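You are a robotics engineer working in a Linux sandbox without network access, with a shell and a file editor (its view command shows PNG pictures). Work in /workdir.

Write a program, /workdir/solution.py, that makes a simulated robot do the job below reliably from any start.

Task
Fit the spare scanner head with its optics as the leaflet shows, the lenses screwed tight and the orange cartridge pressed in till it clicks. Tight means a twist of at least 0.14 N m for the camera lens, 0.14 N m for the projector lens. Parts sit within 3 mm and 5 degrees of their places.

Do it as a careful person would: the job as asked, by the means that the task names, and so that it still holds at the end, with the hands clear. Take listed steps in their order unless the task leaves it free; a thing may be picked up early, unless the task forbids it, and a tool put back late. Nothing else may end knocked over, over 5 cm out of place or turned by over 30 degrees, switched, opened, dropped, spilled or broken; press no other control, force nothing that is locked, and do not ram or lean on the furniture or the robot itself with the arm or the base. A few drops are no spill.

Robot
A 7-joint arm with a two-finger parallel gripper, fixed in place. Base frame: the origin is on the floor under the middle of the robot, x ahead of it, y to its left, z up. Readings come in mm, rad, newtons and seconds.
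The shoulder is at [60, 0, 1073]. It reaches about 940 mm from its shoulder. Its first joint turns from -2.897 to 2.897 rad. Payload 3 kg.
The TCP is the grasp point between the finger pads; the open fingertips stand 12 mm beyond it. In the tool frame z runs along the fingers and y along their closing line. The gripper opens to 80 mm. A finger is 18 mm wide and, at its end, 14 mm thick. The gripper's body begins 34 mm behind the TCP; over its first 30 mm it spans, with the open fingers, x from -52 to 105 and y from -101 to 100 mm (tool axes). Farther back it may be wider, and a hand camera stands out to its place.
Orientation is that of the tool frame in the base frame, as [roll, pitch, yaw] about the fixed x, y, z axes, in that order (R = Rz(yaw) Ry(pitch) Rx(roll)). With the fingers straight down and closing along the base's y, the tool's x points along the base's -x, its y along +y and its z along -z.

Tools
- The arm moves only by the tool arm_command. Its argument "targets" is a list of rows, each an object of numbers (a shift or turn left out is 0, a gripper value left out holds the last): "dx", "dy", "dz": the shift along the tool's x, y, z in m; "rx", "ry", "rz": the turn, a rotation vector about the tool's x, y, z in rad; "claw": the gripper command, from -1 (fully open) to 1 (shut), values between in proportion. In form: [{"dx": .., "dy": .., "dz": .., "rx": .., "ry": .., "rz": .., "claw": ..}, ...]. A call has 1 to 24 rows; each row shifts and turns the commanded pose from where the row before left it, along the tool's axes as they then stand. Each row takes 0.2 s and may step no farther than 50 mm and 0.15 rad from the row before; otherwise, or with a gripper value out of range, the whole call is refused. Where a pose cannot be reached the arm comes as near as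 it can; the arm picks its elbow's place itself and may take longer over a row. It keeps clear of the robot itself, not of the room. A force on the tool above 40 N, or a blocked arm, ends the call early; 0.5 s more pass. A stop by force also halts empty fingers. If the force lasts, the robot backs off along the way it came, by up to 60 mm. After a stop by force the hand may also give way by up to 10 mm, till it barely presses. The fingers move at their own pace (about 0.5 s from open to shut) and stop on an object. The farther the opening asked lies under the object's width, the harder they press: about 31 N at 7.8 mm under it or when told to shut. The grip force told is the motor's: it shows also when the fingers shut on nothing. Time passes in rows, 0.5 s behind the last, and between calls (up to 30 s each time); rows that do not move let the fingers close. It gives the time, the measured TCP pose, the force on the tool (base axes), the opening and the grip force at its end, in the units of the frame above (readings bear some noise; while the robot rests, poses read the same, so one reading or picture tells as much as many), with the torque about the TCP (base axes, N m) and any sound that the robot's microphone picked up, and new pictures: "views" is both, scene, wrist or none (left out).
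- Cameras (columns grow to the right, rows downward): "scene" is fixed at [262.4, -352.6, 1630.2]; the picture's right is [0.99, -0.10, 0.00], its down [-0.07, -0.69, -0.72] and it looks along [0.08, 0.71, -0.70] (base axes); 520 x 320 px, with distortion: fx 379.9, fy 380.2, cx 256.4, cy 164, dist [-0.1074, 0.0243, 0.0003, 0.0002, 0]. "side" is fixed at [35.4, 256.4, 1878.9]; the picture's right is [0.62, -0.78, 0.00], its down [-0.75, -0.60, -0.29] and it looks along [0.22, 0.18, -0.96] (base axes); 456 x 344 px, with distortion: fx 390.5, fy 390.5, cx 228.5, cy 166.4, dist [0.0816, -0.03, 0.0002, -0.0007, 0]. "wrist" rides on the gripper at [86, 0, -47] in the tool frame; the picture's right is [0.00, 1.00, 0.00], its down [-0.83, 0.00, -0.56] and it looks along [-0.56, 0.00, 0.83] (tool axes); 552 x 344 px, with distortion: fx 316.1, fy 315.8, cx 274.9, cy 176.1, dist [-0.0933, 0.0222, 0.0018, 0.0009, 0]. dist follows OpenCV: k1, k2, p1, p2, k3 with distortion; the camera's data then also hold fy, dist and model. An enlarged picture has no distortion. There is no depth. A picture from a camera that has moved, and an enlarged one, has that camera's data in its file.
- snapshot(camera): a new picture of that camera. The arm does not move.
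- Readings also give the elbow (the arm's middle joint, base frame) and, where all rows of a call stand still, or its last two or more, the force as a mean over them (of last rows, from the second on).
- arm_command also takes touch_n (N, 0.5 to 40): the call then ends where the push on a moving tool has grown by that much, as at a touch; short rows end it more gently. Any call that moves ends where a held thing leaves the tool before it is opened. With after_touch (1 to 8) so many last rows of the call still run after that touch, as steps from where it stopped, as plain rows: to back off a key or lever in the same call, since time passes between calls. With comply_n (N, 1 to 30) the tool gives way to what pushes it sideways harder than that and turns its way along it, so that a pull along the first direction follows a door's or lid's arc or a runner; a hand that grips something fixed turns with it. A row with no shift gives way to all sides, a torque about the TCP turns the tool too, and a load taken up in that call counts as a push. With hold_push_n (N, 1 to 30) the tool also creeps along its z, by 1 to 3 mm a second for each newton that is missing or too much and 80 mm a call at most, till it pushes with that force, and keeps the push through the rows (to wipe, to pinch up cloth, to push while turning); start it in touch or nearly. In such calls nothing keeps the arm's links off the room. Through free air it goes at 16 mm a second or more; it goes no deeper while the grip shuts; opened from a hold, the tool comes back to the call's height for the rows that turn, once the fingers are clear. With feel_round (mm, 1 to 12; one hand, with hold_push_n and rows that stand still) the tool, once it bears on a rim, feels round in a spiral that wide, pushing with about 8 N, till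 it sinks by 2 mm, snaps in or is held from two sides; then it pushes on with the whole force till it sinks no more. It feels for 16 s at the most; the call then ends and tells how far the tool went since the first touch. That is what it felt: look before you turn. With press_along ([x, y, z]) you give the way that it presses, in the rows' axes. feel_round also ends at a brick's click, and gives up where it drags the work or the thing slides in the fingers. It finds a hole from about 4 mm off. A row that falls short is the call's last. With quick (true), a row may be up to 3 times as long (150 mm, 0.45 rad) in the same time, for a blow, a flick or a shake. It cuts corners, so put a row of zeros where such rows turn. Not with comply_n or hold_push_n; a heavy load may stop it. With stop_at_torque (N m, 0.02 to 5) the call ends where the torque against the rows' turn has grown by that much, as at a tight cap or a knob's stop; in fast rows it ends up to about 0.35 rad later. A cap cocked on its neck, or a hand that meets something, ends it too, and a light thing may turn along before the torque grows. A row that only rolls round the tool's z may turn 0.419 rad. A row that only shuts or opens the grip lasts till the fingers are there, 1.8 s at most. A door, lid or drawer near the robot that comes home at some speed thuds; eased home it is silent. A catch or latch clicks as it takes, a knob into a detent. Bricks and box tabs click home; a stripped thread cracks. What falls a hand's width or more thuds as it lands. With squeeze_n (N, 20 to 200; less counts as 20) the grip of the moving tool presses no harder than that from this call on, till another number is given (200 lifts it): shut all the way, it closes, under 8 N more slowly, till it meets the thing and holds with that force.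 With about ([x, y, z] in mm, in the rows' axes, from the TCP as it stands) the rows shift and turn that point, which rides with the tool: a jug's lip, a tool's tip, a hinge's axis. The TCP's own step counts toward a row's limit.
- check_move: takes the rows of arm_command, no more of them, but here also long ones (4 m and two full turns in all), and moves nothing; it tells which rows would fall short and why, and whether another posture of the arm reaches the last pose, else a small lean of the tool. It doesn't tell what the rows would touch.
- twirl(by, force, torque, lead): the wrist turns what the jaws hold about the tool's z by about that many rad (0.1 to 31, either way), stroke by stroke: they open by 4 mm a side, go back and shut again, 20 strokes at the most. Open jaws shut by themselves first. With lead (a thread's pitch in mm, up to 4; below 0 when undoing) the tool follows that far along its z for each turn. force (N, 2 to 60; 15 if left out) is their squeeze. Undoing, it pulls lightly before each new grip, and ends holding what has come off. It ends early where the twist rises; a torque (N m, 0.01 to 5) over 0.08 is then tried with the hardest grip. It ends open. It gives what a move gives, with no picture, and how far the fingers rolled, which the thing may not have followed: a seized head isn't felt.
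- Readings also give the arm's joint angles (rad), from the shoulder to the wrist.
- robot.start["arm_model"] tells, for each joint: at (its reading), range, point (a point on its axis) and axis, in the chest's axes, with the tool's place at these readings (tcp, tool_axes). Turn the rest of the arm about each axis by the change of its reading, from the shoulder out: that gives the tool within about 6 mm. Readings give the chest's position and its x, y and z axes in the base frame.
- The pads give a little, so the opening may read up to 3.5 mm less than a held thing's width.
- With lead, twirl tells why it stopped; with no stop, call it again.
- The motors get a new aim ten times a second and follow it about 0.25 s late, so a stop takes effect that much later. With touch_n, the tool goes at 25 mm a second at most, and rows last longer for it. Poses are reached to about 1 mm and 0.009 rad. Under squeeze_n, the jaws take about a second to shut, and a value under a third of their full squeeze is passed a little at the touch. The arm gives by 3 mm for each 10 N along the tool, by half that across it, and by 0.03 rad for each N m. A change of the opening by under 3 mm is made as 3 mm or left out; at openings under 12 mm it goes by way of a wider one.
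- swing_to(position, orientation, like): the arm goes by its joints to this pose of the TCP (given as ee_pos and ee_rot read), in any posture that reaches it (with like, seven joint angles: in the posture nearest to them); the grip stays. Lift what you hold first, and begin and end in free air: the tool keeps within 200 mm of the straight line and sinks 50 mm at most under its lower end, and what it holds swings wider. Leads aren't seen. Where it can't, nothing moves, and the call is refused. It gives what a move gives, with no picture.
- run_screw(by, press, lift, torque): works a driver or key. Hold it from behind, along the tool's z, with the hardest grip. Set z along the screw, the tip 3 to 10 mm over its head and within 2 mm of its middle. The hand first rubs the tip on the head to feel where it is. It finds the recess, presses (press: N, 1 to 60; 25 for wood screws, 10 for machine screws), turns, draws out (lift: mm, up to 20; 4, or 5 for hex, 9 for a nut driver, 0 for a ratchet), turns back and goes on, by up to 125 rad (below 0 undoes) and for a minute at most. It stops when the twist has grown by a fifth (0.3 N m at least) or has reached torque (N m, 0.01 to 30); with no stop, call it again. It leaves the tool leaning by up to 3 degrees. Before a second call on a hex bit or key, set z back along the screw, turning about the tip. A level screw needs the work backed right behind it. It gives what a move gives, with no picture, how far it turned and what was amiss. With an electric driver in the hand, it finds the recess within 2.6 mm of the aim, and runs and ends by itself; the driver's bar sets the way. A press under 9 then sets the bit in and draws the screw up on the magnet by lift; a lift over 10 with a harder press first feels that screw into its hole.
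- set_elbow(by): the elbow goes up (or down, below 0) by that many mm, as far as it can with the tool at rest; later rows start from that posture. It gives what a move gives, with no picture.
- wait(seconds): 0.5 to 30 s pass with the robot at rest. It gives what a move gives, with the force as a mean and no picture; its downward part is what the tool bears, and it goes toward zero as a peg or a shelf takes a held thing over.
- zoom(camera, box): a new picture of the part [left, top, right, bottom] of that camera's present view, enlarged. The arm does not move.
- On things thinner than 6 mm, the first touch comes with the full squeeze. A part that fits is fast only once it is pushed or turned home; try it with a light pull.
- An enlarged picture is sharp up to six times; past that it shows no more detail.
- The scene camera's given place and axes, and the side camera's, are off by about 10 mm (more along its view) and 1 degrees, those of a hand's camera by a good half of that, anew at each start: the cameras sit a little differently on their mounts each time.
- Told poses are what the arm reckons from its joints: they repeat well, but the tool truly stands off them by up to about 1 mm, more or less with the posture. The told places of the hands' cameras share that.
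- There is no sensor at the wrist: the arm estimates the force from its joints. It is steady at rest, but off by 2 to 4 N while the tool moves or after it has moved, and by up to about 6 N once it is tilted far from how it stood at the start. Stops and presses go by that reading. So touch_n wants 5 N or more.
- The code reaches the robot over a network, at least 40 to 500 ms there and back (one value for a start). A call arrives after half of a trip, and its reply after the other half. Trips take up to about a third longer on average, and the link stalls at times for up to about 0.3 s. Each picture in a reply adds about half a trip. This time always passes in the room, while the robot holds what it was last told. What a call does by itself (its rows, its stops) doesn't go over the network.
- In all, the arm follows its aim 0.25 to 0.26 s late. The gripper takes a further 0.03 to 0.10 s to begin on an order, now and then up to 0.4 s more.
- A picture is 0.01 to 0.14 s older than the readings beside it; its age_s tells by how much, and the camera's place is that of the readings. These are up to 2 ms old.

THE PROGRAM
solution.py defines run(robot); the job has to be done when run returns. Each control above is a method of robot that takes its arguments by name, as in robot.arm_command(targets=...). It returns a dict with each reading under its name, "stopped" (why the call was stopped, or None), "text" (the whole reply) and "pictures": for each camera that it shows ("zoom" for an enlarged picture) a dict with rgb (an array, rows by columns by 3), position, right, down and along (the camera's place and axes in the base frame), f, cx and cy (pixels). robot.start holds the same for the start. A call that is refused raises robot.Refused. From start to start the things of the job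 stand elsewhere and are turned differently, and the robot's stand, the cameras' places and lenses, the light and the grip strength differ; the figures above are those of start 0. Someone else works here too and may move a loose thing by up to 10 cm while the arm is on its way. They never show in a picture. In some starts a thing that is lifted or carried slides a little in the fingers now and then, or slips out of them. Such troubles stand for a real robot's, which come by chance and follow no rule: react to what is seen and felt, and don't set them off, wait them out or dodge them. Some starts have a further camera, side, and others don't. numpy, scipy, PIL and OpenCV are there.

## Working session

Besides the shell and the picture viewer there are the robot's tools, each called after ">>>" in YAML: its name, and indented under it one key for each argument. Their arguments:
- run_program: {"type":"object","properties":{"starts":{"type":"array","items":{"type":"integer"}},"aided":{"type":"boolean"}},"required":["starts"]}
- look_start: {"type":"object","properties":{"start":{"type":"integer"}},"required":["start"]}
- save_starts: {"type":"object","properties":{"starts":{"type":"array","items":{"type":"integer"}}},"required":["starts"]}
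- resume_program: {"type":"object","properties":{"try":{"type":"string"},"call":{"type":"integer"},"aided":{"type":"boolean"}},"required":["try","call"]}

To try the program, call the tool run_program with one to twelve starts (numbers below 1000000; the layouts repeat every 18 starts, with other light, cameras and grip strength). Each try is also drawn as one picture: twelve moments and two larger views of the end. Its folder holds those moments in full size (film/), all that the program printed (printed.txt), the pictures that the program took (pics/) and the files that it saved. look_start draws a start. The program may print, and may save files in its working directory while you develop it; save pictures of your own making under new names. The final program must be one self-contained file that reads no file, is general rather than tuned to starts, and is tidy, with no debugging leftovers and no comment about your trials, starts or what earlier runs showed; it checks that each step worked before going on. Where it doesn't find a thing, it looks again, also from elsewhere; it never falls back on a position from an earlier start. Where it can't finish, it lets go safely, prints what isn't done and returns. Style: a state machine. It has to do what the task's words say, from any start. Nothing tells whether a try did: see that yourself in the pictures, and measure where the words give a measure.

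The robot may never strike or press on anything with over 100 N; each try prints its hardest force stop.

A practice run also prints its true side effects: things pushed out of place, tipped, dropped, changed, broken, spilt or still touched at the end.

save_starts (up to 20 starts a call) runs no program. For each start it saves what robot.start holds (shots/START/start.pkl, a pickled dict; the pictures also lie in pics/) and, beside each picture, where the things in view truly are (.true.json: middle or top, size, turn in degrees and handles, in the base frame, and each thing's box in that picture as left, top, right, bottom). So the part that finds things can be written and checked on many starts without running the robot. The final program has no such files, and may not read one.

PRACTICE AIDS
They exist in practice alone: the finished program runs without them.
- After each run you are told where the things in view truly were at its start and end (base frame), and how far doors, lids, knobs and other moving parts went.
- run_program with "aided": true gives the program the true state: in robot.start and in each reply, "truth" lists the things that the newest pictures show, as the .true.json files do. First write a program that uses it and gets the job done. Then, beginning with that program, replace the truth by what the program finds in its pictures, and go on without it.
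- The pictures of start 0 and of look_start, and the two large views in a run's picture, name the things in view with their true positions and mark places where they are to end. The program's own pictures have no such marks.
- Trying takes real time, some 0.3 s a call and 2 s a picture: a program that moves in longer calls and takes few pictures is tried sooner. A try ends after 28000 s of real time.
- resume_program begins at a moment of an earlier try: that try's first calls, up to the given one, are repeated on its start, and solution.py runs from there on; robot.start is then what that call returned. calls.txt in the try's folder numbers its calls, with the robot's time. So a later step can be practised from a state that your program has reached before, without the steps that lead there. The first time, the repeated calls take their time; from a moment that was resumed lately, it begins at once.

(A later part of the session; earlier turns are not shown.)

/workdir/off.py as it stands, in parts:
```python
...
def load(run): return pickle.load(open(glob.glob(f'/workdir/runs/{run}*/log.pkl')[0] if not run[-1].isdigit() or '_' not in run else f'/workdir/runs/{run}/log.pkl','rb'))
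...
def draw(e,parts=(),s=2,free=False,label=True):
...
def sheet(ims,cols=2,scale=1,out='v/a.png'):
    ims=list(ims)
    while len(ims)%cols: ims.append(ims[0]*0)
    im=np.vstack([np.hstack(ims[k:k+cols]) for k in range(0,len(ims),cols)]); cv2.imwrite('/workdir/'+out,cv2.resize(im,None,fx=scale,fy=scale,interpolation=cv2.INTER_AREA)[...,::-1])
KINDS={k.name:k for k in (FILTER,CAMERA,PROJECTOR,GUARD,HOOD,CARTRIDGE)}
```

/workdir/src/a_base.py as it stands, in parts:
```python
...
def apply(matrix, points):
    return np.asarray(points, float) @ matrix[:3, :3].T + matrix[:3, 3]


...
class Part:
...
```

```bash
cd /workdir && cat src/b_vision.py src/dev.py src/x4.py; cat off.py ed.py
```

```text
# ---------------------------------------------------------------- vision

class View:
    """A picture, balanced to the white of the room, and its camera's frame."""

    def __init__(self, picture, camera, cover=()):
        self.camera = camera
        self.focal = np.array([picture["f"], picture.get("fy", picture["f"])])
        self.centre = np.array([picture["cx"], picture["cy"]])
        self.dist = np.array(picture.get("dist", np.zeros(5)), float)
        rgb = picture["rgb"].astype(np.float32) + 1
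        pixels = rgb.reshape(-1, 3)[::7]
        grey = pixels[pixels.min(1) > 0.72 * pixels.max(1)]
        white = np.median(grey[grey[:, 1] >= np.percentile(grey[:, 1], 60)], axis=0)
        self.rgb = rgb / white
        self.screens = []       # solids that may hide what is looked for
        self.free = np.zeros(rgb.shape[:2], np.uint8)
        self.free[2:-2, 2:-2] = 1
        for points in cover:
            cv2.fillConvexPoly(self.free, cv2.convexHull(self.project(points).astype(np.int32)), 0)

    @property
    def eye(self):
        return self.camera[:3, 3]

    def project(self, points):
        local = (points - self.eye) @ self.camera[:3, :3]
        flat = np.clip(local[..., :2] / np.maximum(local[..., 2:], 1), -2, 2)
        square = (flat * flat).sum(-1, keepdims=True)
        k1, k2, p1, p2, k3 = self.dist
        skew = np.array([p2, p1])
        gain = 1 + square * (k1 + square * (k2 + square * k3)) + 2 * (flat @ skew)[..., None]
        return (flat * gain + square * skew) * self.focal + self.centre

    def on_plane(self, pixels, height):
        """Where the rays through these pixels meet a level plane."""
        flat = (np.reshape(pixels, (-1, 1, 2)) - self.centre) / self.focal
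        flat = cv2.undistortPoints(flat, np.eye(3), self.dist)[:, 0]
        rays = np.c_[flat, np.ones(len(flat))] @ self.camera[:3, :3].T
        return self.eye + rays * ((height - self.eye[2]) / np.minimum(rays[:, 2:], -0.01))

    @cached_property
    def shades(self):
        """For each colour, an image that is high on things of that colour."""
        red, green, blue = cv2.split(self.rgb)
        light = (red + green + blue) / 3
        return {"blue": blue - (red + green) / 2, "yellow": (red + green) / 2 - blue,
                "orange": red - (green + blue) / 2, "bright": light, "grey": light, "dark": -light}

    @cached_property
    def slopes(self):
        smooth = {name: cv2.GaussianBlur(shade, (0, 0), 1.2) for name, shade in self.shades.items()}
        return {name: np.stack(np.gradient(shade)[::-1], -1) for name, shade in smooth.items()}

    @cached_property
    def masks(self):
        red, green, blue = cv2.split(cv2.GaussianBlur(self.rgb, (0, 0), 1))
        warm = (blue < 0.55 * red) & (red > 0.2)
        pale = (np.ptp([red, green, blue], axis=0) < 0.15 * green) & (green > 0.25)
        pale = cv2.erode(pale.astype(np.uint8), np.ones((9, 9), np.uint8)) > 0
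        return {"blue": (blue > 1.5 * np.maximum(red, green)) & (blue > 0.3),
                "yellow": warm & (green > 0.68 * red), "orange": warm & (green <= 0.68 * red),
                "green": (green > 1.15 * red) & (blue > 1.05 * red) & (green > 0.95 * blue),
                "pale": pale, "grey": pale & (norm(self.slopes["grey"], axis=-1) > FAINTEST_EDGE / 2),
                "bright": green > 0.45, "dark": green < 0.45}

    def read(self, image, pixels):
        """The image at the nearest pixels."""
        columns, rows = np.moveaxis(np.rint(pixels).astype(int), -1, 0)
        return image[np.clip(rows, 0, len(image) - 1), np.clip(columns, 0, image.shape[1] - 1)]

    def edges(self, colour, pixels, normals, span):
        """Along each normal: how far off the colour ends, and how sharply."""
        steps = np.arange(-span - 2, span + 2.1, 0.5)
        spots = pixels[:, None] + steps[:, None] * normals[:, None]
        values = map_coordinates(self.shades[colour], [spots[..., 1], spots[..., 0]],
                                 order=1, mode="nearest")
        fall = contrast(colour, -2 * gaussian_filter1d(values, 1.4, axis=1, order=1))
        peak = (fall[:, 1:-1] >= fall[:, :-2]) & (fall[:, 1:-1] > fall[:, 2:])
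        best = (peak * fall[:, 1:-1] * np.exp(-(steps[1:-1] / span) ** 2)).argmax(1)
        rows = np.arange(len(pixels))
        before, top, after = (fall[rows, best + k] for k in range(3))
        shift = np.clip((after - before) / (2 * (2 * top - before - after) + 1e-9), -1, 1)
        return steps[best + 1] + shift / 2, top * peak[rows, best]


ANGLES = np.linspace(0, 2 * np.pi, 40, endpoint=False)
CIRCLE = np.stack([np.cos(ANGLES), np.sin(ANGLES), 0 * ANGLES], 1)
TANGENTS = np.cross([0, 0, 1], CIRCLE)
FAINTEST_EDGE = 0.025


def contrast(colour, fall):
    """A grey thing may be lighter or darker than what lies behind it."""
    return np.abs(fall) if colour == "grey" else fall


def round_outline(piece, eye):
    """Points and tangents on the silhouette of a Round, and its two end circles."""
    low = CIRCLE * piece.low_radius + [0, piece.offset, piece.low]
    high = CIRCLE * piece.high_radius + [0, piece.offset, piece.high]
    if piece.low == piece.high:
        return high, TANGENTS, high
    facing = (np.cross(TANGENTS, high - low) * (eye - low)).sum(1)
    front = (facing > 0) != piece.hole
    on_low, on_high = front != (eye[2] < piece.low), front != (eye[2] > piece.high)
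    points, tangents = [low[on_low], high[on_high]], [TANGENTS[on_low], TANGENTS[on_high]]
    if not piece.hole:
        count = int(abs(piece.high - piece.low) / 3)
        for k in np.flatnonzero(front != np.roll(front, 1)):
            share = facing[k] / (facing[k] - facing[k - 1])
            start, end = (ring[k] + share * (ring[k - 1] - ring[k]) for ring in (low, high))
            points.append(np.linspace(start, end, count + 2)[1:-1])
            tangents.append(np.tile((end - start) / norm(end - start), (count, 1)))
    return np.vstack(points), np.vstack(tangents), np.vstack([low, high])


def outline(view, part):
    """The part's outline in this view: its own points, their pixels and outward normals."""
    eye = apply(inv(part.place), view.eye)
    rounds = [piece for piece in part.looks[1]
              if piece.low != piece.high or (eye[2] - piece.low) * piece.low >= 0]
    pieces = [round_outline(piece, eye) for piece in rounds]
    hulls = [cv2.convexHull(view.project(apply(part.place, ends)).astype(np.float32))
             for _, _, ends in pieces]
    found = [(np.empty((0, 3)), np.empty((0, 2)), np.empty((0, 2)))]
    for piece, (points, tangents, _), hull in zip(rounds, pieces, hulls):
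        pixels = view.project(apply(part.place, points))
        along = view.project(apply(part.place, points + 0.1 * tangents)) - pixels
        normals = along[:, ::-1] * [1, -1] / (norm(along, axis=1, keepdims=True) + 1e-9)
        outward = ((pixels - hull.mean((0, 1))) * normals).sum(1) > 0
        normals[outward == piece.hole] *= -1
        shown = np.ones(len(points), bool)
        if piece in part.kind.body and len(part.kind.body) == 2:
            other = hulls[hull is hulls[0]]
            shown = np.array([cv2.pointPolygonTest(other, tuple(p), True) < -1 for p in pixels])
        elif part.kind.colour == "yellow" and not piece.hole:
            shown = np.abs(points[:, 0]) > 14
        if view.screens:
            shown &= in_sight(view.eye, apply(part.place, points), view.screens, -0.3)
        found.append((points[shown], pixels[shown], normals[shown]))
    return [np.vstack(column) for column in zip(*found)]


def best_shift(view, colour, pixels, normals, reach):
    """The shift in the picture at which an outline lies best on edges, and its score."""
    shifts = np.array(list(product(range(-reach, reach + 1), repeat=2)))
    spots = pixels + shifts[:, None]
    fall = -(view.read(view.slopes[colour], spots) * normals).sum(-1) * view.read(view.free, spots)
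    scores = np.tanh(contrast(colour, fall) / (2 * FAINTEST_EDGE)).sum(1) / max(len(pixels), 1)
    return shifts[scores.argmax()], scores.max()


def slid(view, part, reach):
    """The part moved on its level to where its outline matches best within reach pixels."""
    _, pixels, normals = outline(view, part)
    shift, score = best_shift(view, part.looks[0], pixels, normals, reach)
    place = part.place.copy()
    place[:3, 3] = view.on_plane(view.project(part.middle) + shift, part.middle[2])[0]
    return Part(part.kind, place, score)


def sightings(view, part, span):
    """The edges found near the outline: the part's points, the edge pixels, their normals."""
    points, pixels, normals = outline(view, part)
    offsets, strength = view.edges(part.looks[0], pixels, normals, span)
    good = (strength > FAINTEST_EDGE) & (view.read(view.free, pixels) > 0)
    return points[good], (pixels + offsets[:, None] * normals)[good], normals[good]


def fitted(view, part):
    """The part shifted and turned on the table till it lies on the edges. A lying lens may nod."""
    nod = 0.1 * (part.on_side and part.kind in LENSES)
    spread = np.diag([20., 20, 0, nod, nod, 0.3])
    if part.kind is not GUARD:
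        spread[3:, 3:] -= np.outer(part.axis, part.axis) @ spread[3:, 3:]
    change = np.zeros(7)        # the seventh value swells the outline, as blur does

    def moved(values):
        return Part(part.kind, nudged(part.place, spread @ values[:6]))

    def misses(values):
        pixels = view.project(apply(moved(values).place, points))
        return ((pixels - found) * normals).sum(1) + 0.4 * values[6]

    for span in (5, 3, 2):
        pixels = outline(view, moved(change))[1]
        points, found, normals = sightings(view, moved(change), span)
        for _ in range(3):
            miss = misses(change)
            slope = np.stack([misses(change + step) - miss for step in np.eye(7) * 1e-3], 1) * 1e3
            weighted = slope.T / (1 + (miss / (0.3 * span)) ** 2)
            change -= np.linalg.solve(weighted @ slope + np.eye(7), weighted @ miss + change)
    result = moved(change)
    tolerance = 0.7 + 0.4 * view.focal[0] / norm(result.middle - view.eye)
    in_view = max(view.read(view.free, pixels).sum(), min(0.5 * len(pixels), 45), 12)
    faint = part.looks[0] == "grey" or (part.kind is FILTER and part.on_side)
    result.support = min((np.abs(misses(change)) < tolerance).sum() / in_view * (1.25 if faint else 1), 1)
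    return result


def candidates(view, shapes, allowed):
    """Places that allowed() accepts where the view shows one of these shapes, the clearest first."""
    colour, rounds = shapes[0].looks
    height, width = view.free.shape
    grid = np.array(list(product(range(6, width, 12), range(6, height, 12))))
    reach = 9 if shapes[0].on_side or rounds[0].low_radius < 16 else 31
    reach += 12 * (colour == "grey")
    near = cv2.dilate(view.masks[colour] * view.free, np.ones((reach, reach), np.uint8))
    grid = grid[view.read(near, grid) > 0]
    if not len(grid):
        return []
    spots = view.on_plane(grid, apply(shapes[0].place, [0, 0, np.mean([piece.high for piece in rounds])])[2])
    guesses = [slid(view, shape.seen_from(frame((x, y, 0))), 7)
               for x, y, _ in spots[allowed(spots)] for shape in shapes]
    tried, found = [], []
    for guess in sorted(guesses, key=lambda part: -part.support):
        if guess.support > 0.3 and not any(
                norm(guess.middle - other.middle) < 10 and guess.axis @ other.axis > 0.5
                for other in tried):
            tried.append(guess)
            found.append(fitted(view, slid(view, guess, 3)))
    return distinct([part for part in found if part.support > 0.65 and looks_right(view, part)])


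def looks_right(view, part):
    """Whether what lies inside the outline has the colour of the part."""
    def on_circle(image, radius, height):
        return view.read(image, view.project(apply(part.place, CIRCLE * radius + [0, 0, height])))

    light = view.shades["bright"]
    if part.kind is PROJECTOR and not part.upright:
        return (part.support > 0.8 and on_circle(view.masks["grey"], 18, -15).mean() > 0.35
                and np.mean([on_circle(view.masks["pale"], 21, height) for height in (-22, -10, 2)]) > 0.9)
    if part.kind is PROJECTOR:
        return (part.support > 0.88 and np.median(on_circle(light, 21, -10)) > 0.37
                and np.percentile(on_circle(light, 10, 25), 80) < 0.72 * np.median(on_circle(light, 17.5, 24))
                and abs(np.median(on_circle(view.shades["blue"], 10, 25)) - 0.07) < 0.14)
    if part.kind is MOUNT and on_circle(view.masks["green"], 29, -7).mean() < 0.4:
        return False
    radius, height = {FILTER: (11, 5), CAMERA: (21, -10), HOOD: (24.5, 7), CARTRIDGE: (5, 0),
                      GUARD_RING: (27, -4), MOUNT: (15, 0)}[part.kind]
    return on_circle(view.masks[part.kind.colour], radius, height).mean() > 0.6


def distinct(parts):
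    """The best supported of those parts that claim the same place."""
    kept = []
    for part in sorted(parts, key=lambda part: -part.support):
        if all(norm((part.middle - other.middle)[:2]) > 0.7 * (part.kind.radius + other.kind.radius)
               for other in kept):
            kept.append(part)
    return kept


def row_of_three(rings):
    """The middle and the heading of three rings in a row at the mounts' pitch, or None."""
    for first, last in combinations([ring.middle for ring in rings], 2):
        middle = (first + last) / 2
        if (abs(norm(last - first) / (2 * MOUNT_PITCH) - 1) < 0.04
                and any(norm(ring.middle - middle) < 6 for ring in rings)):
            return middle, heading(last - first)
    return None


def green_blocks(view):
    """Middle and long-axis heading of each green patch that has the size of the head."""
    mask = cv2.morphologyEx(view.masks["green"].astype(np.uint8), cv2.MORPH_OPEN, np.ones((3, 3)))
    for contour in cv2.findContours(mask, cv2.RETR_EXTERNAL, cv2.CHAIN_APPROX_NONE)[0]:
        points = view.on_plane(contour, USUAL_TABLE_HEIGHT + 35)[:, :2].astype(np.float32)
        middle, (length, width), angle = cv2.minAreaRect(points)
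        if length < width:
            length, width, angle = width, length, angle + 90
        if 250 < length < 450 and 70 < width < 190 and 300 < norm(middle) < 900:
            yield abs(length - 335), np.array(middle), np.radians(angle)


def distance_to(solids, points):
    return np.min([solid.distance(points) for solid in solids], axis=0)


def in_sight(eye, points, solids, margin=2.):
    """Which of the points no solid hides from the eye."""
    rays = points + np.linspace(0, 1, 30)[:, None, None] ** 2 * (eye - points)
    return distance_to(solids, rays).min(0) > margin


def positions(kind, floor):
    """The ways in which a part can rest: upright, on its side and upside down."""
    count = 12 if kind.radius < 15 else 20
    return ([standing(kind, floor=floor)],
            [lying(kind, floor=floor, yaw=2 * np.pi * k / count) for k in range(count)],
            [upended(kind, floor=floor)])[:2 if kind is FILTER else 3]


def parts_in(view, kinds, fixtures, upset=()):
    """The loose parts of these kinds that the view shows.

    Those of the upset kinds are looked for in every position, and on top of the head too.
    """
    def open_table(points):
        return (np.abs(points[:, :2]) < TABLE_HALF).all(1) & in_sight(view.eye, points, fixtures)

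    def close_by(points):
        return open_table(points) & (norm(points - view.eye, axis=1) < 420)

    def on_head(points):
        return close_by(points) & (np.abs(points[:, :2]) < HEAD_HALF).all(1)

    found = []
    for kind in kinds:
        if kind is GUARD:
            row = row_of_three(candidates(view, [standing(GUARD_RING)], open_table))
            if row:
                found.append(fitted(view, standing(GUARD, *row[0][:2], yaw=row[1] % np.pi - np.pi / 2)))
            continue
        usual = 2 if kind is CARTRIDGE else 1
        searches = [(shapes, close_by) for shapes in positions(kind, 0)[usual:]]
        searches += [(shapes, on_head) for shapes in positions(kind, HEAD_HEIGHT)]
        for shapes in positions(kind, 0)[:usual]:
            found += candidates(view, shapes, open_table)
        for shapes, allowed in searches * (kind in upset):
            found += [Part(kind, part.place, part.support - 0.05) for part in candidates(view, shapes, allowed)
                      if view.read(view.free, outline(view, part)[1]).mean() > 0.95
                      and distance_to(fixtures, part.skin()).min() > -4]
    return distinct([part for part in found if part.support > 0.65 and open_table(part.middle[None])[0]])


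# ================================================================ development harness
import pickle, time, traceback
np.set_printoptions(precision=2, suppress=True, linewidth=200)
LOG = []
TRACE = open('trace.txt', 'w', buffering=1)
def trace(*a): print(*a, file=TRACE)
class Proxy:
    def __init__(s, robot):
        s.robot = robot; s.start = robot.start; s.Refused = robot.Refused; s.n = 0; s.job = None
    def __getattr__(s, name):
        def call(**kw):
            s.n += 1
            r = getattr(s.robot, name)(**kw)
            j = s.job
            if name == 'check_move':
                trace(f'  #{s.n} check', r['text'][:260].replace('\n', ' | ')); return r
            if 'ee_pos' in r:
                T = inv(j.arm.bench) @ frame(r['ee_pos'], Rotation.from_euler('xyz', r['ee_rot']).as_rotvec())
                p = tool_pose(T, j.arm.aim[3])
                extra = [l for l in r['text'].split('\n') if l.startswith(('heard', 'the tool went'))]
                opts = {k: v for k, v in kw.items() if k != 'targets'}
                trace(f"  #{s.n} t{r['t']:.0f} n{len(kw.get('targets', []))} [{p[0]:.1f} {p[1]:.1f} {p[2]:.1f} | {p[3]:.3f} {p[4]:.3f} {p[5]:.3f}] F{r['ft_force']} Tz{r['ft_torque'][2]} w{r['width']} q7 {r['joint angles'][6]:.2f}", opts or '', (r['stopped'] or '')[11:75], extra or '')
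            if r.get('pictures'):
                tr = [(t['name'], apply(inv(j.arm.bench), t['centre']).round(1), t['tilt'] if 'tilt' in t else None) for t in r.get('truth', [])]
                LOG.append(dict(n=s.n, state=getattr(j, 'state_name', ''), reply={k: v for k, v in r.items()}, bench=j.arm.bench.copy(), mount=j.arm.mount.copy(), yaw=j.arm.aim[3], held=j.held and (j.held.kind.name, j.held.place.copy()), step=len(j.bench.fitted), target=j.target and (j.target.kind.name, j.target.place.copy()), loose=[(q.kind.name, q.place.copy()) for q in j.bench.loose]))
                if getattr(j, 'target', None) is not None and tr:
                    near = min(tr, key=lambda t: norm(t[1] - (j.target.middle if not j.held else apply(T, j.held.middle))))
                    trace('      truth', *near, '' if not j.held else f'in tool {apply(inv(T), near[1])}')
            return r
        return call
def dev_run(robot, main):
    t0 = time.time(); c0 = time.process_time()
    proxy = Proxy(robot)
    try:
        main(proxy)
    except Exception:
        traceback.print_exc()
    finally:
        pickle.dump(LOG, open('log.pkl', 'wb'))
        print('real', round(time.time() - t0), 'cpu', round(time.process_time() - c0), time.strftime('%H:%M:%S', time.gmtime(t0)))

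def wrap_state(name):
    f = getattr(Job, name)
    def g(self):
        self.state_name = name
        trace(f'== {name} step {len(self.bench.fitted)} cpu {time.process_time():.0f}')
        try:
            r = f(self)
        except Exception as e:
            trace('   !!', repr(e)); raise
        if name == 'survey': trace('   loose', [(q.kind.name[:4], *q.middle[:2].round().astype(int).tolist()) for q in self.bench.loose])
        if name == 'sight' and self.target: trace('   target', self.target.kind.name, self.target.middle, self.target.axis, self.grasp.purpose, self.grasp.pose, self.grasp.width, self.grasp.spare)
        if name == 'take': trace('   held', self.held.middle, self.held.axis)
        if name == 'screw': trace('   turned', round(self.turned, 2), 'centre', self.goal[:2])
        if name in ('calibrate', 'touch_head', 'find_head'): trace('   bench', self.arm.bench[:3, 3], 'mount', self.arm.mount[:3, 3])
        if name == 'bring': trace('   goal', self.goal)
        return r
    g.__name__ = name
    setattr(Job, name, g)
for _n in [k for k, f in vars(Job).items() if callable(f) and f.__code__.co_argcount == 1 and k not in ('run', 'observe', 'back_off', 'stroke', 'begin_step')]: wrap_state(_n)
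FITS = []; _fitted = fitted
def fitted(*a):
    FITS[:] = [_fitted(*a)]; return FITS[0]
_track = Job.track
def track(self, view):
    old = self.target.middle.copy(); FITS.clear(); r = _track(self, view); trace('   track', r, *((round(float(FITS[-1].support), 2), FITS[-1].middle - old) if FITS else ('hidden',))); return r
Job.track = track
def run(robot):
    def main(proxy):
        proxy.job = Job(proxy); proxy.job.run()
    dev_run(robot, main)

_bring = Job.bring
def bring(self):
    step = len(self.bench.fitted)
    if step not in self.drops: return _bring(self)
    self.drops.remove(step); arm = self.arm; travel = self.travel
    def dropping(goal):
        self.travel = travel
        way = self.bench.way_to(goal, arm.width, self.held)
        poses = [p for a, b in zip((arm.aim, *way), way) for p in between(a, b, 45, 0.14)]
        over = [k for k, p in enumerate(poses) if abs(p[0]) < 75 and abs(p[1]) < 190]
        k = max(int(self.rng.choice(over)), 1); k0 = max(k - 20, 0)
        for p in poses[:k0]: arm.move(p)
        rows = arm.rows(poses[k0:k + 2]); rows[k - k0]['claw'] = claw(arm.width + 8)
        arm.command(rows, poses[k0:k + 2][-1]); arm.grip(0); arm.look()
        T = [(t['name'], apply(inv(arm.bench), t['centre']).round(), t['tilt']) for t in arm.reply['truth']]
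        print('dropped', self.kind.name, 'step', step, 'at', poses[k][:3].round(), [t for t in T if self.kind.name in t[0] and norm(t[1][:2] - poses[k][:2]) < 200 and (self.kind is not CAMERA or 'proj' not in t[0])])
        raise Setback('dropped')
    self.travel = dropping
    return _bring(self)
bring.__name__ = 'bring'; Job.bring = bring
def run(robot):
    def main(proxy):
        j = proxy.job = Job(proxy)
        j.rng = np.random.default_rng(int(abs(robot.start["ee_pos"][0] + robot.start["ee_pos"][1]) * 10))
        j.drops = [int(j.rng.integers(0, 3)), int(j.rng.integers(3, 6)), int(j.rng.integers(6, 10)), 10]
        j.drops = j.drops[int(j.rng.integers(0, 3)):]
        j.run()
    dev_run(robot, main)
import sys,pickle,time,glob
for f in ('a_base','b_vision','c_arm','d_plan','e_job'): exec(open(f'/workdir/src/{f}.py').read())
np.set_printoptions(precision=2,suppress=True,linewidth=200)
def load(run): return pickle.load(open(glob.glob(f'/workdir/runs/{run}*/log.pkl')[0] if not run[-1].isdigit() or '_' not in run else f'/workdir/runs/{run}/log.pkl','rb'))
def tool_of(e):
    r=e['reply']; return inv(e['bench'])@frame(r['ee_pos'],Rotation.from_euler('xyz',r['ee_rot']).as_rotvec())
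def view_of(e):
    r=e['reply']; T=tool_of(e)
    cover=[apply(T,f*[1.15,1,1.1]) for f in fingers(r['width']-2)]
    return View(r['pictures']['wrist'],T@e['mount'],cover)
def draw(e,parts=(),s=2,free=False,label=True):
    view=view_of(e); rgb=e['reply']['pictures']['wrist']['rgb'].copy()
    if free: rgb[(view.free==0)&(cv2.dilate(view.free,np.ones((3,3)))>0)]=(0,255,255)
    im=cv2.resize(rgb,None,fx=s,fy=s,interpolation=cv2.INTER_CUBIC)
    for p in parts:
        for q in outline(view,p)[1]: cv2.circle(im,tuple(((q+.5)*s-.5).round().astype(int).tolist()),1,(255,0,0),-1)
        if label: cv2.putText(im,f'{p.kind.name[:4]} {p.support:.2f}',tuple((view.project(p.middle)*s+[10,-20]).astype(int).tolist()),0,.5,(0,255,0),1)
    cv2.putText(im,f"{e['n']} {e['state']}",(4,14),0,.5,(255,255,0),1)
    return im
def sheet(ims,cols=2,scale=1,out='v/a.png'):
    ims=list(ims)
    while len(ims)%cols: ims.append(ims[0]*0)
    im=np.vstack([np.hstack(ims[k:k+cols]) for k in range(0,len(ims),cols)]); cv2.imwrite('/workdir/'+out,cv2.resize(im,None,fx=scale,fy=scale,interpolation=cv2.INTER_AREA)[...,::-1])
KINDS={k.name:k for k in (FILTER,CAMERA,PROJECTOR,GUARD,HOOD,CARTRIDGE)}
def sub(f,a,b,n=1):
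    s=open(f).read(); assert s.count(a)==n,(f,a,s.count(a))
    open(f,'w').write(s.replace(a,b))
def cut(f,a,b,new):
    s=open(f).read(); assert s.count(a)==1,(a,s.count(a)); i=s.index(a); j=s.index(b,i) if b else len(s); open(f,'w').write(s[:i]+new+s[j:])
A,B,C,D,J,V=[f'/workdir/src/{x}.py' for x in ('a_base','b_vision','c_arm','d_plan','e_job','dev')]
```

```bash
cd /workdir && for s in 9 10 8 7 0; do echo "=========== $s"; cat runs/026_start$s/printed.txt | head -40; done
```

```text
=========== 9
dropped hood step 9 at [   9. -144.  147.] [('lens hood', array([-1., 24., 99.]), 0), ('lens hood', array([ -46., -188.,   25.]), 82)]
bring: dropped
take: the fingers did not close on the hood
survey: no hood is to be seen
Not done: hood, cartridge
real 1330 cpu 146 11:06:15
=========== 10
dropped camera lens step 3 at [-66. 139. 123.] [('camera lens', array([-76., 146.,  25.]), 0), ('camera lens', array([-57., 285.,  25.]), 0)]
bring: dropped
dropped hood step 9 at [   1. -165.  147.] [('lens hood', array([  37., -200.,   26.]), 84), ('lens hood', array([ 0., 25., 99.]), 0)]
bring: dropped
take: the fingers did not close on the hood
survey: no hood is to be seen
Not done: hood, cartridge
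real 1282 cpu 171 11:08:17
=========== 8
dropped filter step 2 at [  0. -65. 101.] [('blue filter', array([-40., -66.,  64.]), 0), ('blue filter', array([ 1., 26., 64.]), 0), ('blue filter', array([  1., 115.,  64.]), 0)]
bring: dropped
probe: the filter is not in its seat
dropped projector lens step 4 at [-73.  25. 124.] [('projector lens', array([-103.,   18.,   34.]), 0)]
bring: dropped
take: the fingers did not close on the projector lens
take: the fingers did not close on the projector lens
take: the fingers did not close on the projector lens
take: the fingers did not close on the projector lens
take: the fingers did not close on the projector lens
take: the fingers did not close on the projector lens
take: the fingers did not close on the projector lens
take: the fingers did not close on the projector lens
take: the fingers did not close on the projector lens
take: the fingers did not close on the projector lens
Not done: projector lens, camera lens, guard, hood, hood, hood, cartridge
real 3322 cpu 1307 11:06:10
=========== 7
dropped camera lens step 3 at [-10. 138. 123.] [('camera lens', array([-12., 287.,  24.]), 0), ('camera lens', array([-31., 241.,  24.]), 180)]
bring: dropped
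probe: the camera lens is not in its seat
survey: no guard is to be seen
Not done: guard, hood, hood, hood, cartridge
real 1090 cpu 114 11:08:07
=========== 0
dropped camera lens step 3 at [-70. 172. 124.] [('camera lens', array([-84., 181.,  25.]), 0), ('camera lens', array([-81., 321.,  25.]), 0)]
bring: dropped
dropped hood step 7 at [-20. 115. 147.] [('lens hood', array([-76.,  12.,  26.]), 84)]
bring: dropped
probe: the hood is not in its seat
set_down: there is no free place for the hood
dropped cartridge step 10 at [  -0. -130.  121.] [('drying cartridge', array([ -18., -155.,   74.]), 0)]
bring: dropped
probe: the cartridge is not in its seat
The head is fitted.
real 1856 cpu 319 11:08:21
```

```bash
cd /workdir && grep -n -B12 -A14 "did not close" runs/026_start9/trace.txt | cut -c1-220 | head -90
```

```text
625-== sight step 9 cpu 59
626-  #445 t683 n1 [-45.6 -189.3 122.6 | 1.337 0.000 -0.003] F[-1.2, -0.4, 3.8] Tz0.05 w43.8 q7 -1.45 {'views': 'wrist'}  
627-      truth lens hood [ -46.1 -188.    24.6] 82 
628-   track True 0.62 [-0.42 -2.2   0.  ]
629-  #446 t688 n2 [-47.2 -190.7 62.4 | 1.328 0.002 -0.002] F[-1.6, 0.3, 3.1] Tz-0.04 w43.8 q7 -1.41   
630-  #447 t689 n1 [-47.2 -190.8 62.8 | 1.328 0.002 -0.001] F[-1.8, 0.4, 3.2] Tz-0.03 w43.8 q7 -1.41 {'views': 'wrist'}  
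631-      truth lens hood [ -46.1 -188.    24.6] 82 
632-   track True 0.66 [0.9  2.72 0.  ]
633-   target hood [ -45.97 -187.92   25.25] [-0.96  0.24  0.12] shift [ -45.97 -187.92   27.25    1.33    0.      0.  ] 28 16
634-== take step 9 cpu 63
635-  #448 t691 n9 [-46.3 -188.0 26.8 | 1.328 0.002 -0.002] F[-1.0, -0.4, 3.0] Tz0.05 w43.8 q7 -1.38 {'touch_n': 8}  
636-  #449 t693 n1 [-46.3 -188.1 26.9 | 1.328 0.002 -0.001] F[-0.8, -0.4, 3.0] Tz0.04 w2.2 q7 -1.38   
637:   !! Setback('the fingers did not close on the hood')
638-== recover step 9 cpu 63
639-  #450 t694 n1 [-46.3 -188.1 26.9 | 1.328 0.002 -0.001] F[-0.9, -0.5, 3.0] Tz0.04 w14.4 q7 -1.38   
640-  #451 t695 n3 [-46.9 -188.4 86.7 | 1.328 0.000 -0.002] F[-0.7, 0.1, 1.2] Tz0.01 w14.4 q7 -1.41   
641-== survey step 9 cpu 63
642-  #452 check every row is in reach
643-  #453 t697 n5 [-46.6 -188.7 270.5 | 1.328 0.002 -0.002] F[-2.3, -0.4, 2.4] Tz-0.07 w14.4 q7 -1.51   
644-  #454 t699 n5 [-75.9 -244.1 269.7 | 0.662 0.068 -0.004] F[-1.3, 1.4, 2.0] Tz-0.08 w14.4 q7 -0.92   
645-  #455 t700 n5 [-105.5 -299.8 269.4 | -0.001 0.146 -0.001] F[-1.4, 0.3, 2.5] Tz-0.03 w14.4 q7 -0.38   
646-  #456 t701 n1 [-105.2 -299.6 269.6 | 0.003 0.147 0.001] F[-1.5, 0.4, 2.5] Tz-0.03 w14.4 q7 -0.38 {'views': 'wrist'}  
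647-      truth blue filter [ -0.1 -65.6  63.6] 0 
648-  #457 check every row is in reach
649-  #458 t706 n1 [-105.2 -299.6 269.6 | 0.003 0.147 0.001] F[-1.3, 0.2, 2.3] Tz-0.03 w14.4 q7 -0.38   
650-  #459 t708 n7 [-104.8 0.2 270.0 | 0.000 0.152 0.004] F[-0.8, 0.2, 0.3] Tz-0.07 w14.4 q7 0.11   
651-  #460 t709 n1 [-104.7 -0.5 270.1 | 0.002 0.152 0.001] F[-1.5, 0.2, 0.7] Tz-0.1 w14.4 q7 0.11 {'views': 'wrist'}  
```

```bash
cd /workdir && grep -n -B14 -A4 "did not close" runs/026_start8/trace.txt | cut -c1-220 | head -48; echo; grep -n -B10 -A3 "did not close" runs/026_start10/trace.txt | cut -c1-220 | head -30
```

```text
405-  #267 t694 n6 [-62.0 21.8 140.1 | 0.000 0.396 -0.007] F[-1.5, 0.7, -2.2] Tz0.15 w53.9 q7 0.04   
406-  #268 t695 n1 [-61.7 21.7 134.6 | 0.000 0.401 -0.001] F[-0.3, 0.3, -0.5] Tz0.17 w53.9 q7 0.04   
407-== sight step 4 cpu 265
408-  #269 t696 n1 [-61.7 21.7 134.7 | 0.000 0.401 -0.001] F[-0.4, 0.3, -0.5] Tz0.17 w53.9 q7 0.04 {'views': 'wrist'}  
409-      truth projector lens [-103.4   17.8   34.4] 0 
410-   track True 1.0 [-3.66 -4.21  0.  ]
411-  #270 t716 n2 [-87.3 17.7 79.9 | 0.000 0.401 -0.001] F[-0.7, 2.1, -0.4] Tz0.13 w53.9 q7 0.03   
412-  #271 t718 n1 [-87.4 17.7 80.2 | 0.000 0.401 -0.001] F[-0.8, 2.2, -0.5] Tz0.15 w53.9 q7 0.03 {'views': 'wrist'}  
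413-      truth projector lens [-103.4   17.8   34.4] 0 
414-   track True 1.0 [3.67 0.32 0.  ]
415-   target projector lens [-98.58  17.92  25.  ] [0. 0. 1.] shift [-98.58  17.92  47.06   0.     0.4    0.  ] 38 16
416-== take step 4 cpu 283
417-  #272 t721 n9 [-99.0 17.2 46.9 | 0.000 0.401 -0.001] F[-0.4, -0.4, -0.6] Tz0.07 w53.9 q7 0.03 {'touch_n': 8}  
418-  #273 t722 n1 [-98.9 17.2 46.5 | 0.000 0.401 -0.001] F[-0.7, -0.1, -0.7] Tz0.04 w45.0 q7 0.03   
419:   !! Setback('the fingers did not close on the projector lens')
420-== recover step 4 cpu 283
421-  #274 t724 n1 [-98.9 17.2 46.5 | 0.000 0.401 -0.001] F[-0.8, 0.0, -0.7] Tz0.04 w56.7 q7 0.03   
422-  #275 t726 n4 [-99.3 17.3 107.5 | 0.000 0.399 0.001] F[-1.1, 0.8, -2.0] Tz0.02 w56.7 q7 0.03   
423-== survey step 4 cpu 283
--
475-  #306 t933 n6 [-61.4 22.0 139.6 | -0.004 0.403 0.004] F[-1.2, -1.0, -1.0] Tz-0.06 w53.9 q7 0.06   
476-  #307 t934 n1 [-60.6 20.8 134.4 | 0.000 0.403 -0.000] F[-1.4, -0.7, -2.0] Tz-0.01 w53.9 q7 0.05   
477-== sight step 4 cpu 450
478-  #308 t936 n1 [-60.6 20.8 134.5 | 0.000 0.403 -0.000] F[-1.5, -0.6, -1.9] Tz-0.01 w53.9 q7 0.05 {'views': 'wrist'}  
479-      truth projector lens [-103.4   17.8   34.4] 0 
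480-   track True 1.0 [-3.46 -3.98  0.  ]
481-  #309 t956 n2 [-88.0 17.3 80.6 | 0.000 0.403 -0.000] F[-0.1, 0.0, -0.5] Tz0.03 w53.9 q7 0.05   
482-  #310 t958 n1 [-87.9 17.4 80.9 | 0.000 0.403 -0.000] F[-0.4, -0.1, -0.4] Tz0.02 w53.9 q7 0.05 {'views': 'wrist'}  
483-      truth projector lens [-103.4   17.8   34.4] 0 
484-   track True 1.0 [3.48 0.35 0.  ]
485-   target projector lens [-98.53  17.51  25.  ] [0. 0. 1.] shift [-98.53  17.51  47.06   0.     0.4    0.  ] 38 16
486-== take step 4 cpu 469
487-  #311 t961 n9 [-98.8 17.4 46.6 | 0.000 0.403 0.002] F[0.7, 0.4, -0.8] Tz0.11 w53.9 q7 0.05 {'touch_n': 8}  
488-  #312 t963 n1 [-98.4 17.1 46.5 | -0.002 0.401 -0.002] F[-0.4, 0.4, -1.0] Tz0.08 w45.0 q7 0.05   
489:   !! Setback('the fingers did not close on the projector lens')
490-== recover step 4 cpu 469
491-  #313 t964 n1 [-98.4 17.1 46.5 | -0.002 0.401 -0.002] F[-0.5, 0.5, -0.9] Tz0.08 w56.7 q7 0.05   
492-  #314 t965 n3 [-98.9 17.0 106.1 | -0.002 0.398 -0.002] F[-0.9, -1.2, -2.2] Tz-0.16 w56.7 q7 0.05   
493-== survey step 4 cpu 469
--
545-  #345 t1175 n6 [-121.6 -26.6 139.4 | -2.084 0.550 -0.007] F[-0.7, -0.1, -1.2] Tz-0.17 w53.9 q7 1.09   
546-  #346 t1176 n1 [-121.7 -26.6 128.5 | -2.083 0.552 0.004] F[-0.2, 0.7, -1.3] Tz-0.05 w53.9 q7 1.07   
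547-== sight step 4 cpu 630
548-  #347 t1178 n1 [-121.7 -26.5 128.7 | -2.083 0.552 0.004] F[-0.1, 0.7, -1.5] Tz-0.06 w53.9 q7 1.07 {'views': 'wrist'}  
549-      truth projector lens [-102.6   17.1   34.4] 0 
550-   track True 1.0 [-6.92  0.23  0.  ]
551-  #348 t1199 n2 [-113.3 -0.0 78.3 | -2.083 0.552 0.002] F[-0.1, -0.1, 0.6] Tz-0.03 w53.9 q7 0.96   
552-  #349 t1200 n1 [-113.6 0.2 77.9 | -2.083 0.552 0.004] F[-0.2, 0.1, 1.1] Tz-0.06 w53.9 q7 0.97 {'views': 'wrist'}  

661-      truth lens hood [  36.6 -199.6   25.8] 84 
662-   track True 0.67 [0.56 1.12 0.  ]
663-  #473 t730 n2 [26.4 -209.7 68.2 | 1.184 -0.380 0.143] F[0.0, -2.0, -0.4] Tz-0.09 w44.1 q7 -1.76   
664-  #474 t731 n1 [26.6 -209.2 68.3 | 1.184 -0.380 0.143] F[0.0, -1.3, 0.0] Tz-0.07 w44.1 q7 -1.76 {'views': 'wrist'}  
665-      truth lens hood [  36.6 -199.6   25.8] 84 
666-   track True 0.63 [-0.28  0.07  0.  ]
667-   target hood [  36.76 -199.02   25.25] [ 0.92 -0.37  0.12] shift [  36.75 -199.05   34.81    1.18   -0.38    0.15] 28 16
668-== take step 9 cpu 101
669-  #475 t734 n10 [36.3 -199.6 35.2 | 1.183 -0.384 0.151] F[-0.7, -1.7, 0.7] Tz0.08 w44.1 q7 -1.75 {'touch_n': 8}  
670-  #476 t735 n1 [36.3 -199.6 34.9 | 1.183 -0.384 0.151] F[-0.8, -1.7, 0.7] Tz0.07 w0.0 q7 -1.75   
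671:   !! Setback('the fingers did not close on the hood')
672-== recover step 9 cpu 101
673-  #477 t736 n1 [36.3 -199.6 34.9 | 1.183 -0.384 0.151] F[-0.8, -1.7, 0.9] Tz0.06 w0.0 q7 -1.75   
674-  #478 t737 n4 [19.3 -216.2 89.2 | 1.181 -0.384 0.151] F[0.0, -0.5, -1.4] Tz-0.14 w0.0 q7 -1.76   
```

```bash
cd /workdir && grep -n "^==\|!!\|loose\|target\|40 N\|force" runs/026_start7/trace.txt | cut -c1-260 | sed -n 40,120p
```

```text
166:  #108 t168 n7 [-0.1 -64.9 76.7 | -0.000 0.002 -0.002] F[0.5, 1.2, 1.6] Tz-0.08 w24.2 q7 -0.01 {'touch_n': 8} row 7: the force on the tool changed by as much as was asked; th 
168:== probe step 2 cpu 23
173:  #114 t174 n6 [-0.6 -64.9 84.8 | -0.002 -0.003 -0.000] F[-1.9, -1.3, 1.6] Tz0.2 w19.2 q7 -0.01 {'touch_n': 8} row 6: the force on the tool changed by as much as was asked; th 
174:== next_step step 2 cpu 23
176:== choose step 3 cpu 23
180:== sight step 3 cpu 24
188:   target camera lens [-90.76 322.48  25.  ] [0. 0. 1.] fit [-90.76 322.48  44.5    0.     0.     0.  ] 38 16
189:== take step 3 cpu 25
194:== bring step 3 cpu 25
200:   !! Setback('dropped')
201:== recover step 3 cpu 26
204:== probe step 3 cpu 26
210:   !! Setback('the camera lens is not in its seat')
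211:== recover step 3 cpu 26
214:== survey step 3 cpu 26
231:   loose [('proj', 75, 394), ('came', -11, 285), ('guar', -94, 40), ('came', -31, 240), ('cart', -171, 22), ('hood', 74, -305), ('hood', -115, -181), ('hood', -93, -261)]
232:== choose step 3 cpu 59
236:== sight step 3 cpu 60
244:   target camera lens [-31.37 239.55  25.  ] [ 0. -0. -1.] turn [-31.37 239.55  46.98   0.56  -0.38   0.  ] 46 16
245:== take step 3 cpu 68
250:== set_down step 3 cpu 68
255:  #164 t286 n10 [-149.3 359.6 30.5 | 1.916 0.923 0.002] F[-1.8, -1.0, 0.2] Tz-0.07 w45.4 q7 -0.42 {'touch_n': 8} row 10: the force on the tool changed by as much as was asked; t 
258:== choose step 3 cpu 69
264:== sight step 3 cpu 69
272:   target camera lens [-144.39  346.05   23.  ] [ 0.34 -0.94 -0.01] turn [-137.55  327.19   27.23    1.92   -0.39    0.  ] 38 24
273:== take step 3 cpu 73
278:== set_down step 3 cpu 73
284:  #183 t319 n10 [-149.7 280.1 48.2 | 0.965 1.026 -0.005] F[-2.9, 2.5, -0.5] Tz-0.13 w37.3 q7 -0.23 {'touch_n': 8} row 10: the force on the tool changed by as much as was asked; t 
287:== choose step 3 cpu 73
292:== sight step 3 cpu 75
300:   target camera lens [-151.02  278.06   25.  ] [0. 0. 1.] fit [-151.02  278.06   44.5     0.      0.      0.  ] 38 16
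301:== take step 3 cpu 83
306:== bring step 3 cpu 83
312:== insert step 3 cpu 83
313:  #200 t352 n7 [-0.2 115.7 102.9 | 1.205 0.002 0.001] F[0.9, 1.4, -2.9] Tz0.06 w37.1 q7 -1.00 {'touch_n': 8} row 7: the force on the tool changed by as much as was asked; th 
315:== probe step 3 cpu 83
320:  #206 t358 n6 [0.3 114.9 120.2 | 1.197 0.002 -0.000] F[-1.2, 2.0, 1.2] Tz-0.02 w32.1 q7 -0.99 {'touch_n': 8} row 6: the force on the tool changed by as much as was asked; th 
321:== screw step 3 cpu 83
371:== next_step step 3 cpu 83
373:== choose step 4 cpu 83
377:== sight step 4 cpu 85
385:   target projector lens [ 75.76 394.11  25.  ] [0. 0. 1.] fit [ 75.76 394.11  44.5    0.     0.     0.  ] 38 16
386:== take step 4 cpu 89
391:== bring step 4 cpu 89
399:== insert step 4 cpu 89
400:  #271 t460 n7 [-0.1 25.1 102.7 | 1.198 -0.000 0.001] F[-1.9, 3.8, 0.8] Tz-0.1 w37.2 q7 -1.20 {'touch_n': 8} row 7: the force on the tool changed by as much as was asked; th 
402:== probe step 4 cpu 89
407:  #277 t466 n6 [0.4 23.8 120.3 | 1.198 -0.000 0.001] F[-0.9, 2.1, 1.2] Tz-0.11 w32.1 q7 -1.19 {'touch_n': 8} row 6: the force on the tool changed by as much as was asked; th 
408:== screw step 4 cpu 89
471:== next_step step 4 cpu 89
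473:== choose step 5 cpu 89
477:== sight step 5 cpu 91
485:   target camera lens [-10.64 285.84  25.  ] [0. 0. 1.] fit [-10.64 285.84  44.5    0.     0.     0.  ] 38 16
486:== take step 5 cpu 96
491:== bring step 5 cpu 96
499:== insert step 5 cpu 96
500:  #355 t578 n7 [0.2 -63.6 102.4 | 1.199 0.000 -0.002] F[-0.3, 2.4, -1.6] Tz-0.06 w37.3 q7 -1.43 {'touch_n': 8} row 7: the force on the tool changed by as much as was asked; th 
502:== probe step 5 cpu 96
507:  #361 t584 n6 [0.8 -63.7 120.2 | 1.199 0.000 -0.002] F[-2.6, 1.2, 0.4] Tz-0.06 w32.2 q7 -1.40 {'touch_n': 8} row 6: the force on the tool changed by as much as was asked; th 
508:== screw step 5 cpu 96
571:== next_step step 5 cpu 97
573:== choose step 6 cpu 97
577:== sight step 6 cpu 97
585:   target guard [-93.28  40.13  12.  ] [0. 0. 1.] shift [-91.63  -4.83  27.     0.04   0.     0.  ] 24 16
586:== take step 6 cpu 98
591:== set_down step 6 cpu 98
595:  #436 t683 n10 [-149.3 0.7 49.8 | -0.004 0.002 -0.006] F[-2.0, 2.9, 1.6] Tz-0.19 w23.7 q7 -0.28 {'touch_n': 8} row 5: the force on the tool changed by as much as was asked; th 
596:  #437 t685 n7 [-148.6 0.3 37.3 | -0.003 -0.002 -0.000] F[-1.1, 1.0, -1.6] Tz0.03 w23.7 q7 -0.32 {'touch_n': 13} row 6: the force on the tool passed its limit at 40 N (the readi 
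599:== choose step 6 cpu 98
604:== sight step 6 cpu 98
608:   target guard [-149.63   45.     12.  ] [ 0. -0.  1.] fit [-149.63    0.     27.      1.57    0.      0.  ] 12 16
609:== choose step 6 cpu 100
610:== survey step 6 cpu 100
749:   loose [('hood', 75, -307), ('hood', -92, -262), ('hood', -115, -181)]
750:== give_up step 6 cpu 114
```

```bash
cd /workdir && sed -n 573,625p runs/026_start7/trace.txt | cut -c1-260; python3 - <<'E'
from off import *
L=load('026_start7')
es=[e for e in L if 420<e['n']<450]
print([(e['n'],e['state']) for e in es])
for e in es: print(e['n'],[(k,p[:3,3].round()) for k,p in e['loose']], [(t['name'],apply(inv(e['bench']),t['centre']).round()) for t in e['reply'].get('truth',[]) if t['name'][:3] in('dry','yel')])
sheet([draw(e,[Part(KINDS[k],p) for k,p in e['loose']],s=1) for e in es][:6],cols=2)
E
```

```text
== choose step 6 cpu 97
  #424 check every row is in reach
  #425 t667 n3 [-92.0 -4.2 159.5 | 0.026 0.002 -0.008] F[1.0, 2.0, 1.1] Tz0.02 w40.0 q7 0.01   
  #426 t668 n1 [-91.8 -4.5 122.1 | 0.037 0.000 0.004] F[1.0, 1.0, 1.0] Tz-0.16 w40.0 q7 -0.09   
== sight step 6 cpu 97
  #427 t669 n1 [-91.7 -4.5 122.2 | 0.037 0.000 0.004] F[1.0, 1.3, 0.9] Tz-0.16 w40.0 q7 -0.09 {'views': 'wrist'}  
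      truth yellow lens guard [-93.6  40.7  11.4] 0 
   track True 0.91 [0.18 0.32 0.  ]
  #428 t671 n2 [-91.9 -4.8 63.5 | 0.030 -0.002 -0.004] F[-1.6, 3.4, 0.5] Tz-0.02 w40.0 q7 -0.28   
  #429 t672 n1 [-92.1 -4.5 63.7 | 0.031 -0.002 -0.004] F[-1.2, 3.1, 0.1] Tz-0.04 w40.0 q7 -0.28 {'views': 'wrist'}  
      truth yellow lens guard [-93.6  40.7  11.4] 0 
   track True 0.84 [ 0.19 -0.24  0.  ]
   target guard [-93.28  40.13  12.  ] [0. 0. 1.] shift [-91.63  -4.83  27.     0.04   0.     0.  ] 24 16
== take step 6 cpu 98
  #430 t675 n10 [-92.1 -4.2 26.9 | 0.031 0.002 0.004] F[-1.0, 1.7, -0.9] Tz-0.08 w40.0 q7 -0.34 {'touch_n': 8}  
  #431 t676 n1 [-92.0 -4.3 27.1 | 0.031 0.002 0.004] F[-0.9, 2.3, 1.3] Tz-0.17 w23.7 q7 -0.34   
  #432 t679 n12 [-91.9 -4.1 71.4 | 0.038 0.003 0.002] F[0.0, 1.5, -2.0] Tz-0.16 w23.7 q7 -0.24 {'touch_n': 8}  
   held [-0.37 45.   15.1 ] [-0. -0. -1.]
== set_down step 6 cpu 98
  #433 check every row is in reach
  #434 t681 n2 [-150.3 0.1 72.1 | 0.005 -0.002 -0.006] F[-2.1, 2.5, -1.0] Tz-0.04 w23.7 q7 -0.20   
  #435 t682 n1 [-149.9 -0.3 62.1 | -0.005 -0.000 -0.004] F[-1.0, 0.4, -0.3] Tz-0.07 w23.7 q7 -0.23   
  #436 t683 n10 [-149.3 0.7 49.8 | -0.004 0.002 -0.006] F[-2.0, 2.9, 1.6] Tz-0.19 w23.7 q7 -0.28 {'touch_n': 8} row 5: the force on the tool changed by as much as was asked; th 
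  #437 t685 n7 [-148.6 0.3 37.3 | -0.003 -0.002 -0.000] F[-1.1, 1.0, -1.6] Tz0.03 w23.7 q7 -0.32 {'touch_n': 13} row 6: the force on the tool passed its limit at 40 N (the readi 
  #438 t686 n1 [-148.6 0.3 37.3 | -0.002 -0.000 -0.000] F[-0.8, 1.1, -1.5] Tz0.01 w39.6 q7 -0.32   
  #439 t687 n2 [-149.2 0.2 87.1 | -0.002 -0.000 -0.000] F[0.2, 1.6, 0.9] Tz-0.02 w39.6 q7 -0.10   
== choose step 6 cpu 98
  #440 check every row is in reach
  #441 t688 n1 [-148.5 0.8 121.5 | -0.002 -0.000 0.002] F[-0.5, 0.4, -0.7] Tz-0.02 w27.6 q7 0.09   
  #442 t690 n6 [-148.8 -0.6 121.8 | 0.785 0.000 -0.002] F[-0.5, 0.3, -0.1] Tz-0.08 w27.6 q7 -0.69   
  #443 t692 n6 [-149.2 0.1 121.8 | 1.569 0.000 -0.004] F[-1.7, 1.9, 1.0] Tz-0.11 w27.6 q7 -1.47   
== sight step 6 cpu 98
  #444 t693 n1 [-149.3 0.1 121.8 | 1.571 0.000 -0.004] F[-1.7, 1.9, 0.9] Tz-0.08 w27.6 q7 -1.47 {'views': 'wrist'}  
      truth yellow lens guard [-153.    46.3   23.4] 27 
   track False 0.28 [-7.96  3.69  0.  ]
   target guard [-149.63   45.     12.  ] [ 0. -0.  1.] fit [-149.63    0.     27.      1.57    0.      0.  ] 12 16
== choose step 6 cpu 100
== survey step 6 cpu 100
  #445 check every row is in reach
  #446 t696 n4 [-149.7 -1.1 269.9 | 1.571 -0.005 0.002] F[-0.7, 1.5, 0.0] Tz-0.1 w27.6 q7 -1.22   
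  #447 t698 n6 [-127.8 -150.3 270.1 | 0.786 0.074 -0.005] F[-1.0, 3.8, 0.6] Tz-0.18 w27.6 q7 -0.77   
  #448 t700 n6 [-106.2 -300.5 269.4 | -0.000 0.152 -0.004] F[-0.3, 2.3, 1.1] Tz-0.1 w27.6 q7 -0.47   
  #449 t701 n1 [-106.1 -300.0 270.0 | 0.003 0.150 -0.004] F[-0.9, 2.6, 0.0] Tz-0.07 w27.6 q7 -0.47 {'views': 'wrist'}  
      truth yellow lens guard [-153.    46.3   23.4] 27 
  #450 check every row is in reach
  #451 t702 n1 [-106.1 -300.0 270.0 | 0.003 0.150 -0.004] F[-1.0, 2.7, 0.0] Tz-0.07 w27.6 q7 -0.47   
  #452 t705 n7 [-104.4 -1.3 269.5 | -0.000 0.148 -0.001] F[-0.6, 1.8, 1.5] Tz-0.26 w27.6 q7 0.16   
  #453 t707 n1 [-104.5 0.4 269.6 | -0.000 0.148 -0.001] F[0.4, 2.3, 2.5] Tz-0.23 w27.6 q7 0.16 {'views': 'wrist'}  
      truth yellow lens guard [-153.    46.3   23.4] 27 
  #454 check every row is in reach
  #455 t709 n1 [-104.5 0.2 269.6 | -0.000 0.148 -0.001] F[0.4, 2.3, 2.7] Tz-0.2 w27.6 q7 0.16   
  #456 t712 n7 [-104.1 300.5 269.0 | -0.000 0.148 0.002] F[-0.4, 0.2, 1.1] Tz-0.1 w27.6 q7 0.55   
  #457 t713 n1 [-104.1 300.4 269.0 | -0.000 0.148 0.002] F[-0.4, 0.3, 1.1] Tz-0.1 w27.6 q7 0.55 {'views': 'wrist'}  
[(427, 'sight'), (429, 'sight'), (444, 'sight'), (449, 'survey')]
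427 [('guard', array([-94.,  40.,  12.])), ('hood', array([  74., -305.,   14.])), ('hood', array([-115., -181.,   14.])), ('hood', array([ -93., -261.,   14.]))] [('yellow lens guard', array([-94.,  41.,  11.])), ('drying cartridge', array([-171.,   22.,   10.]))]
429 [('hood', array([  74., -305.,   14.])), ('hood', array([-115., -181.,   14.])), ('hood', array([ -93., -261.,   14.]))] [('yellow lens guard', array([-94.,  41.,  11.])), ('drying cartridge', array([-171.,   22.,   10.]))]
444 [('hood', array([  74., -305.,   14.])), ('hood', array([-115., -181.,   14.])), ('hood', array([ -93., -261.,   14.])), ('guard', array([-150.,   45.,   12.]))] [('yellow lens guard', array([-153.,   46.,   23.])), ('drying cartridge', array([-176.,   26.,   10.]))]
449 [('cartridge', array([-177.,   25.,   12.])), ('hood', array([  74., -305.,   14.])), ('hood', array([-115., -181.,   14.])), ('hood', array([ -93., -261.,   14.]))] [('yellow lens guard', array([-153.,   46.,   23.])), ('drying cartridge', array([-176.,   26.,   10.]))]
```

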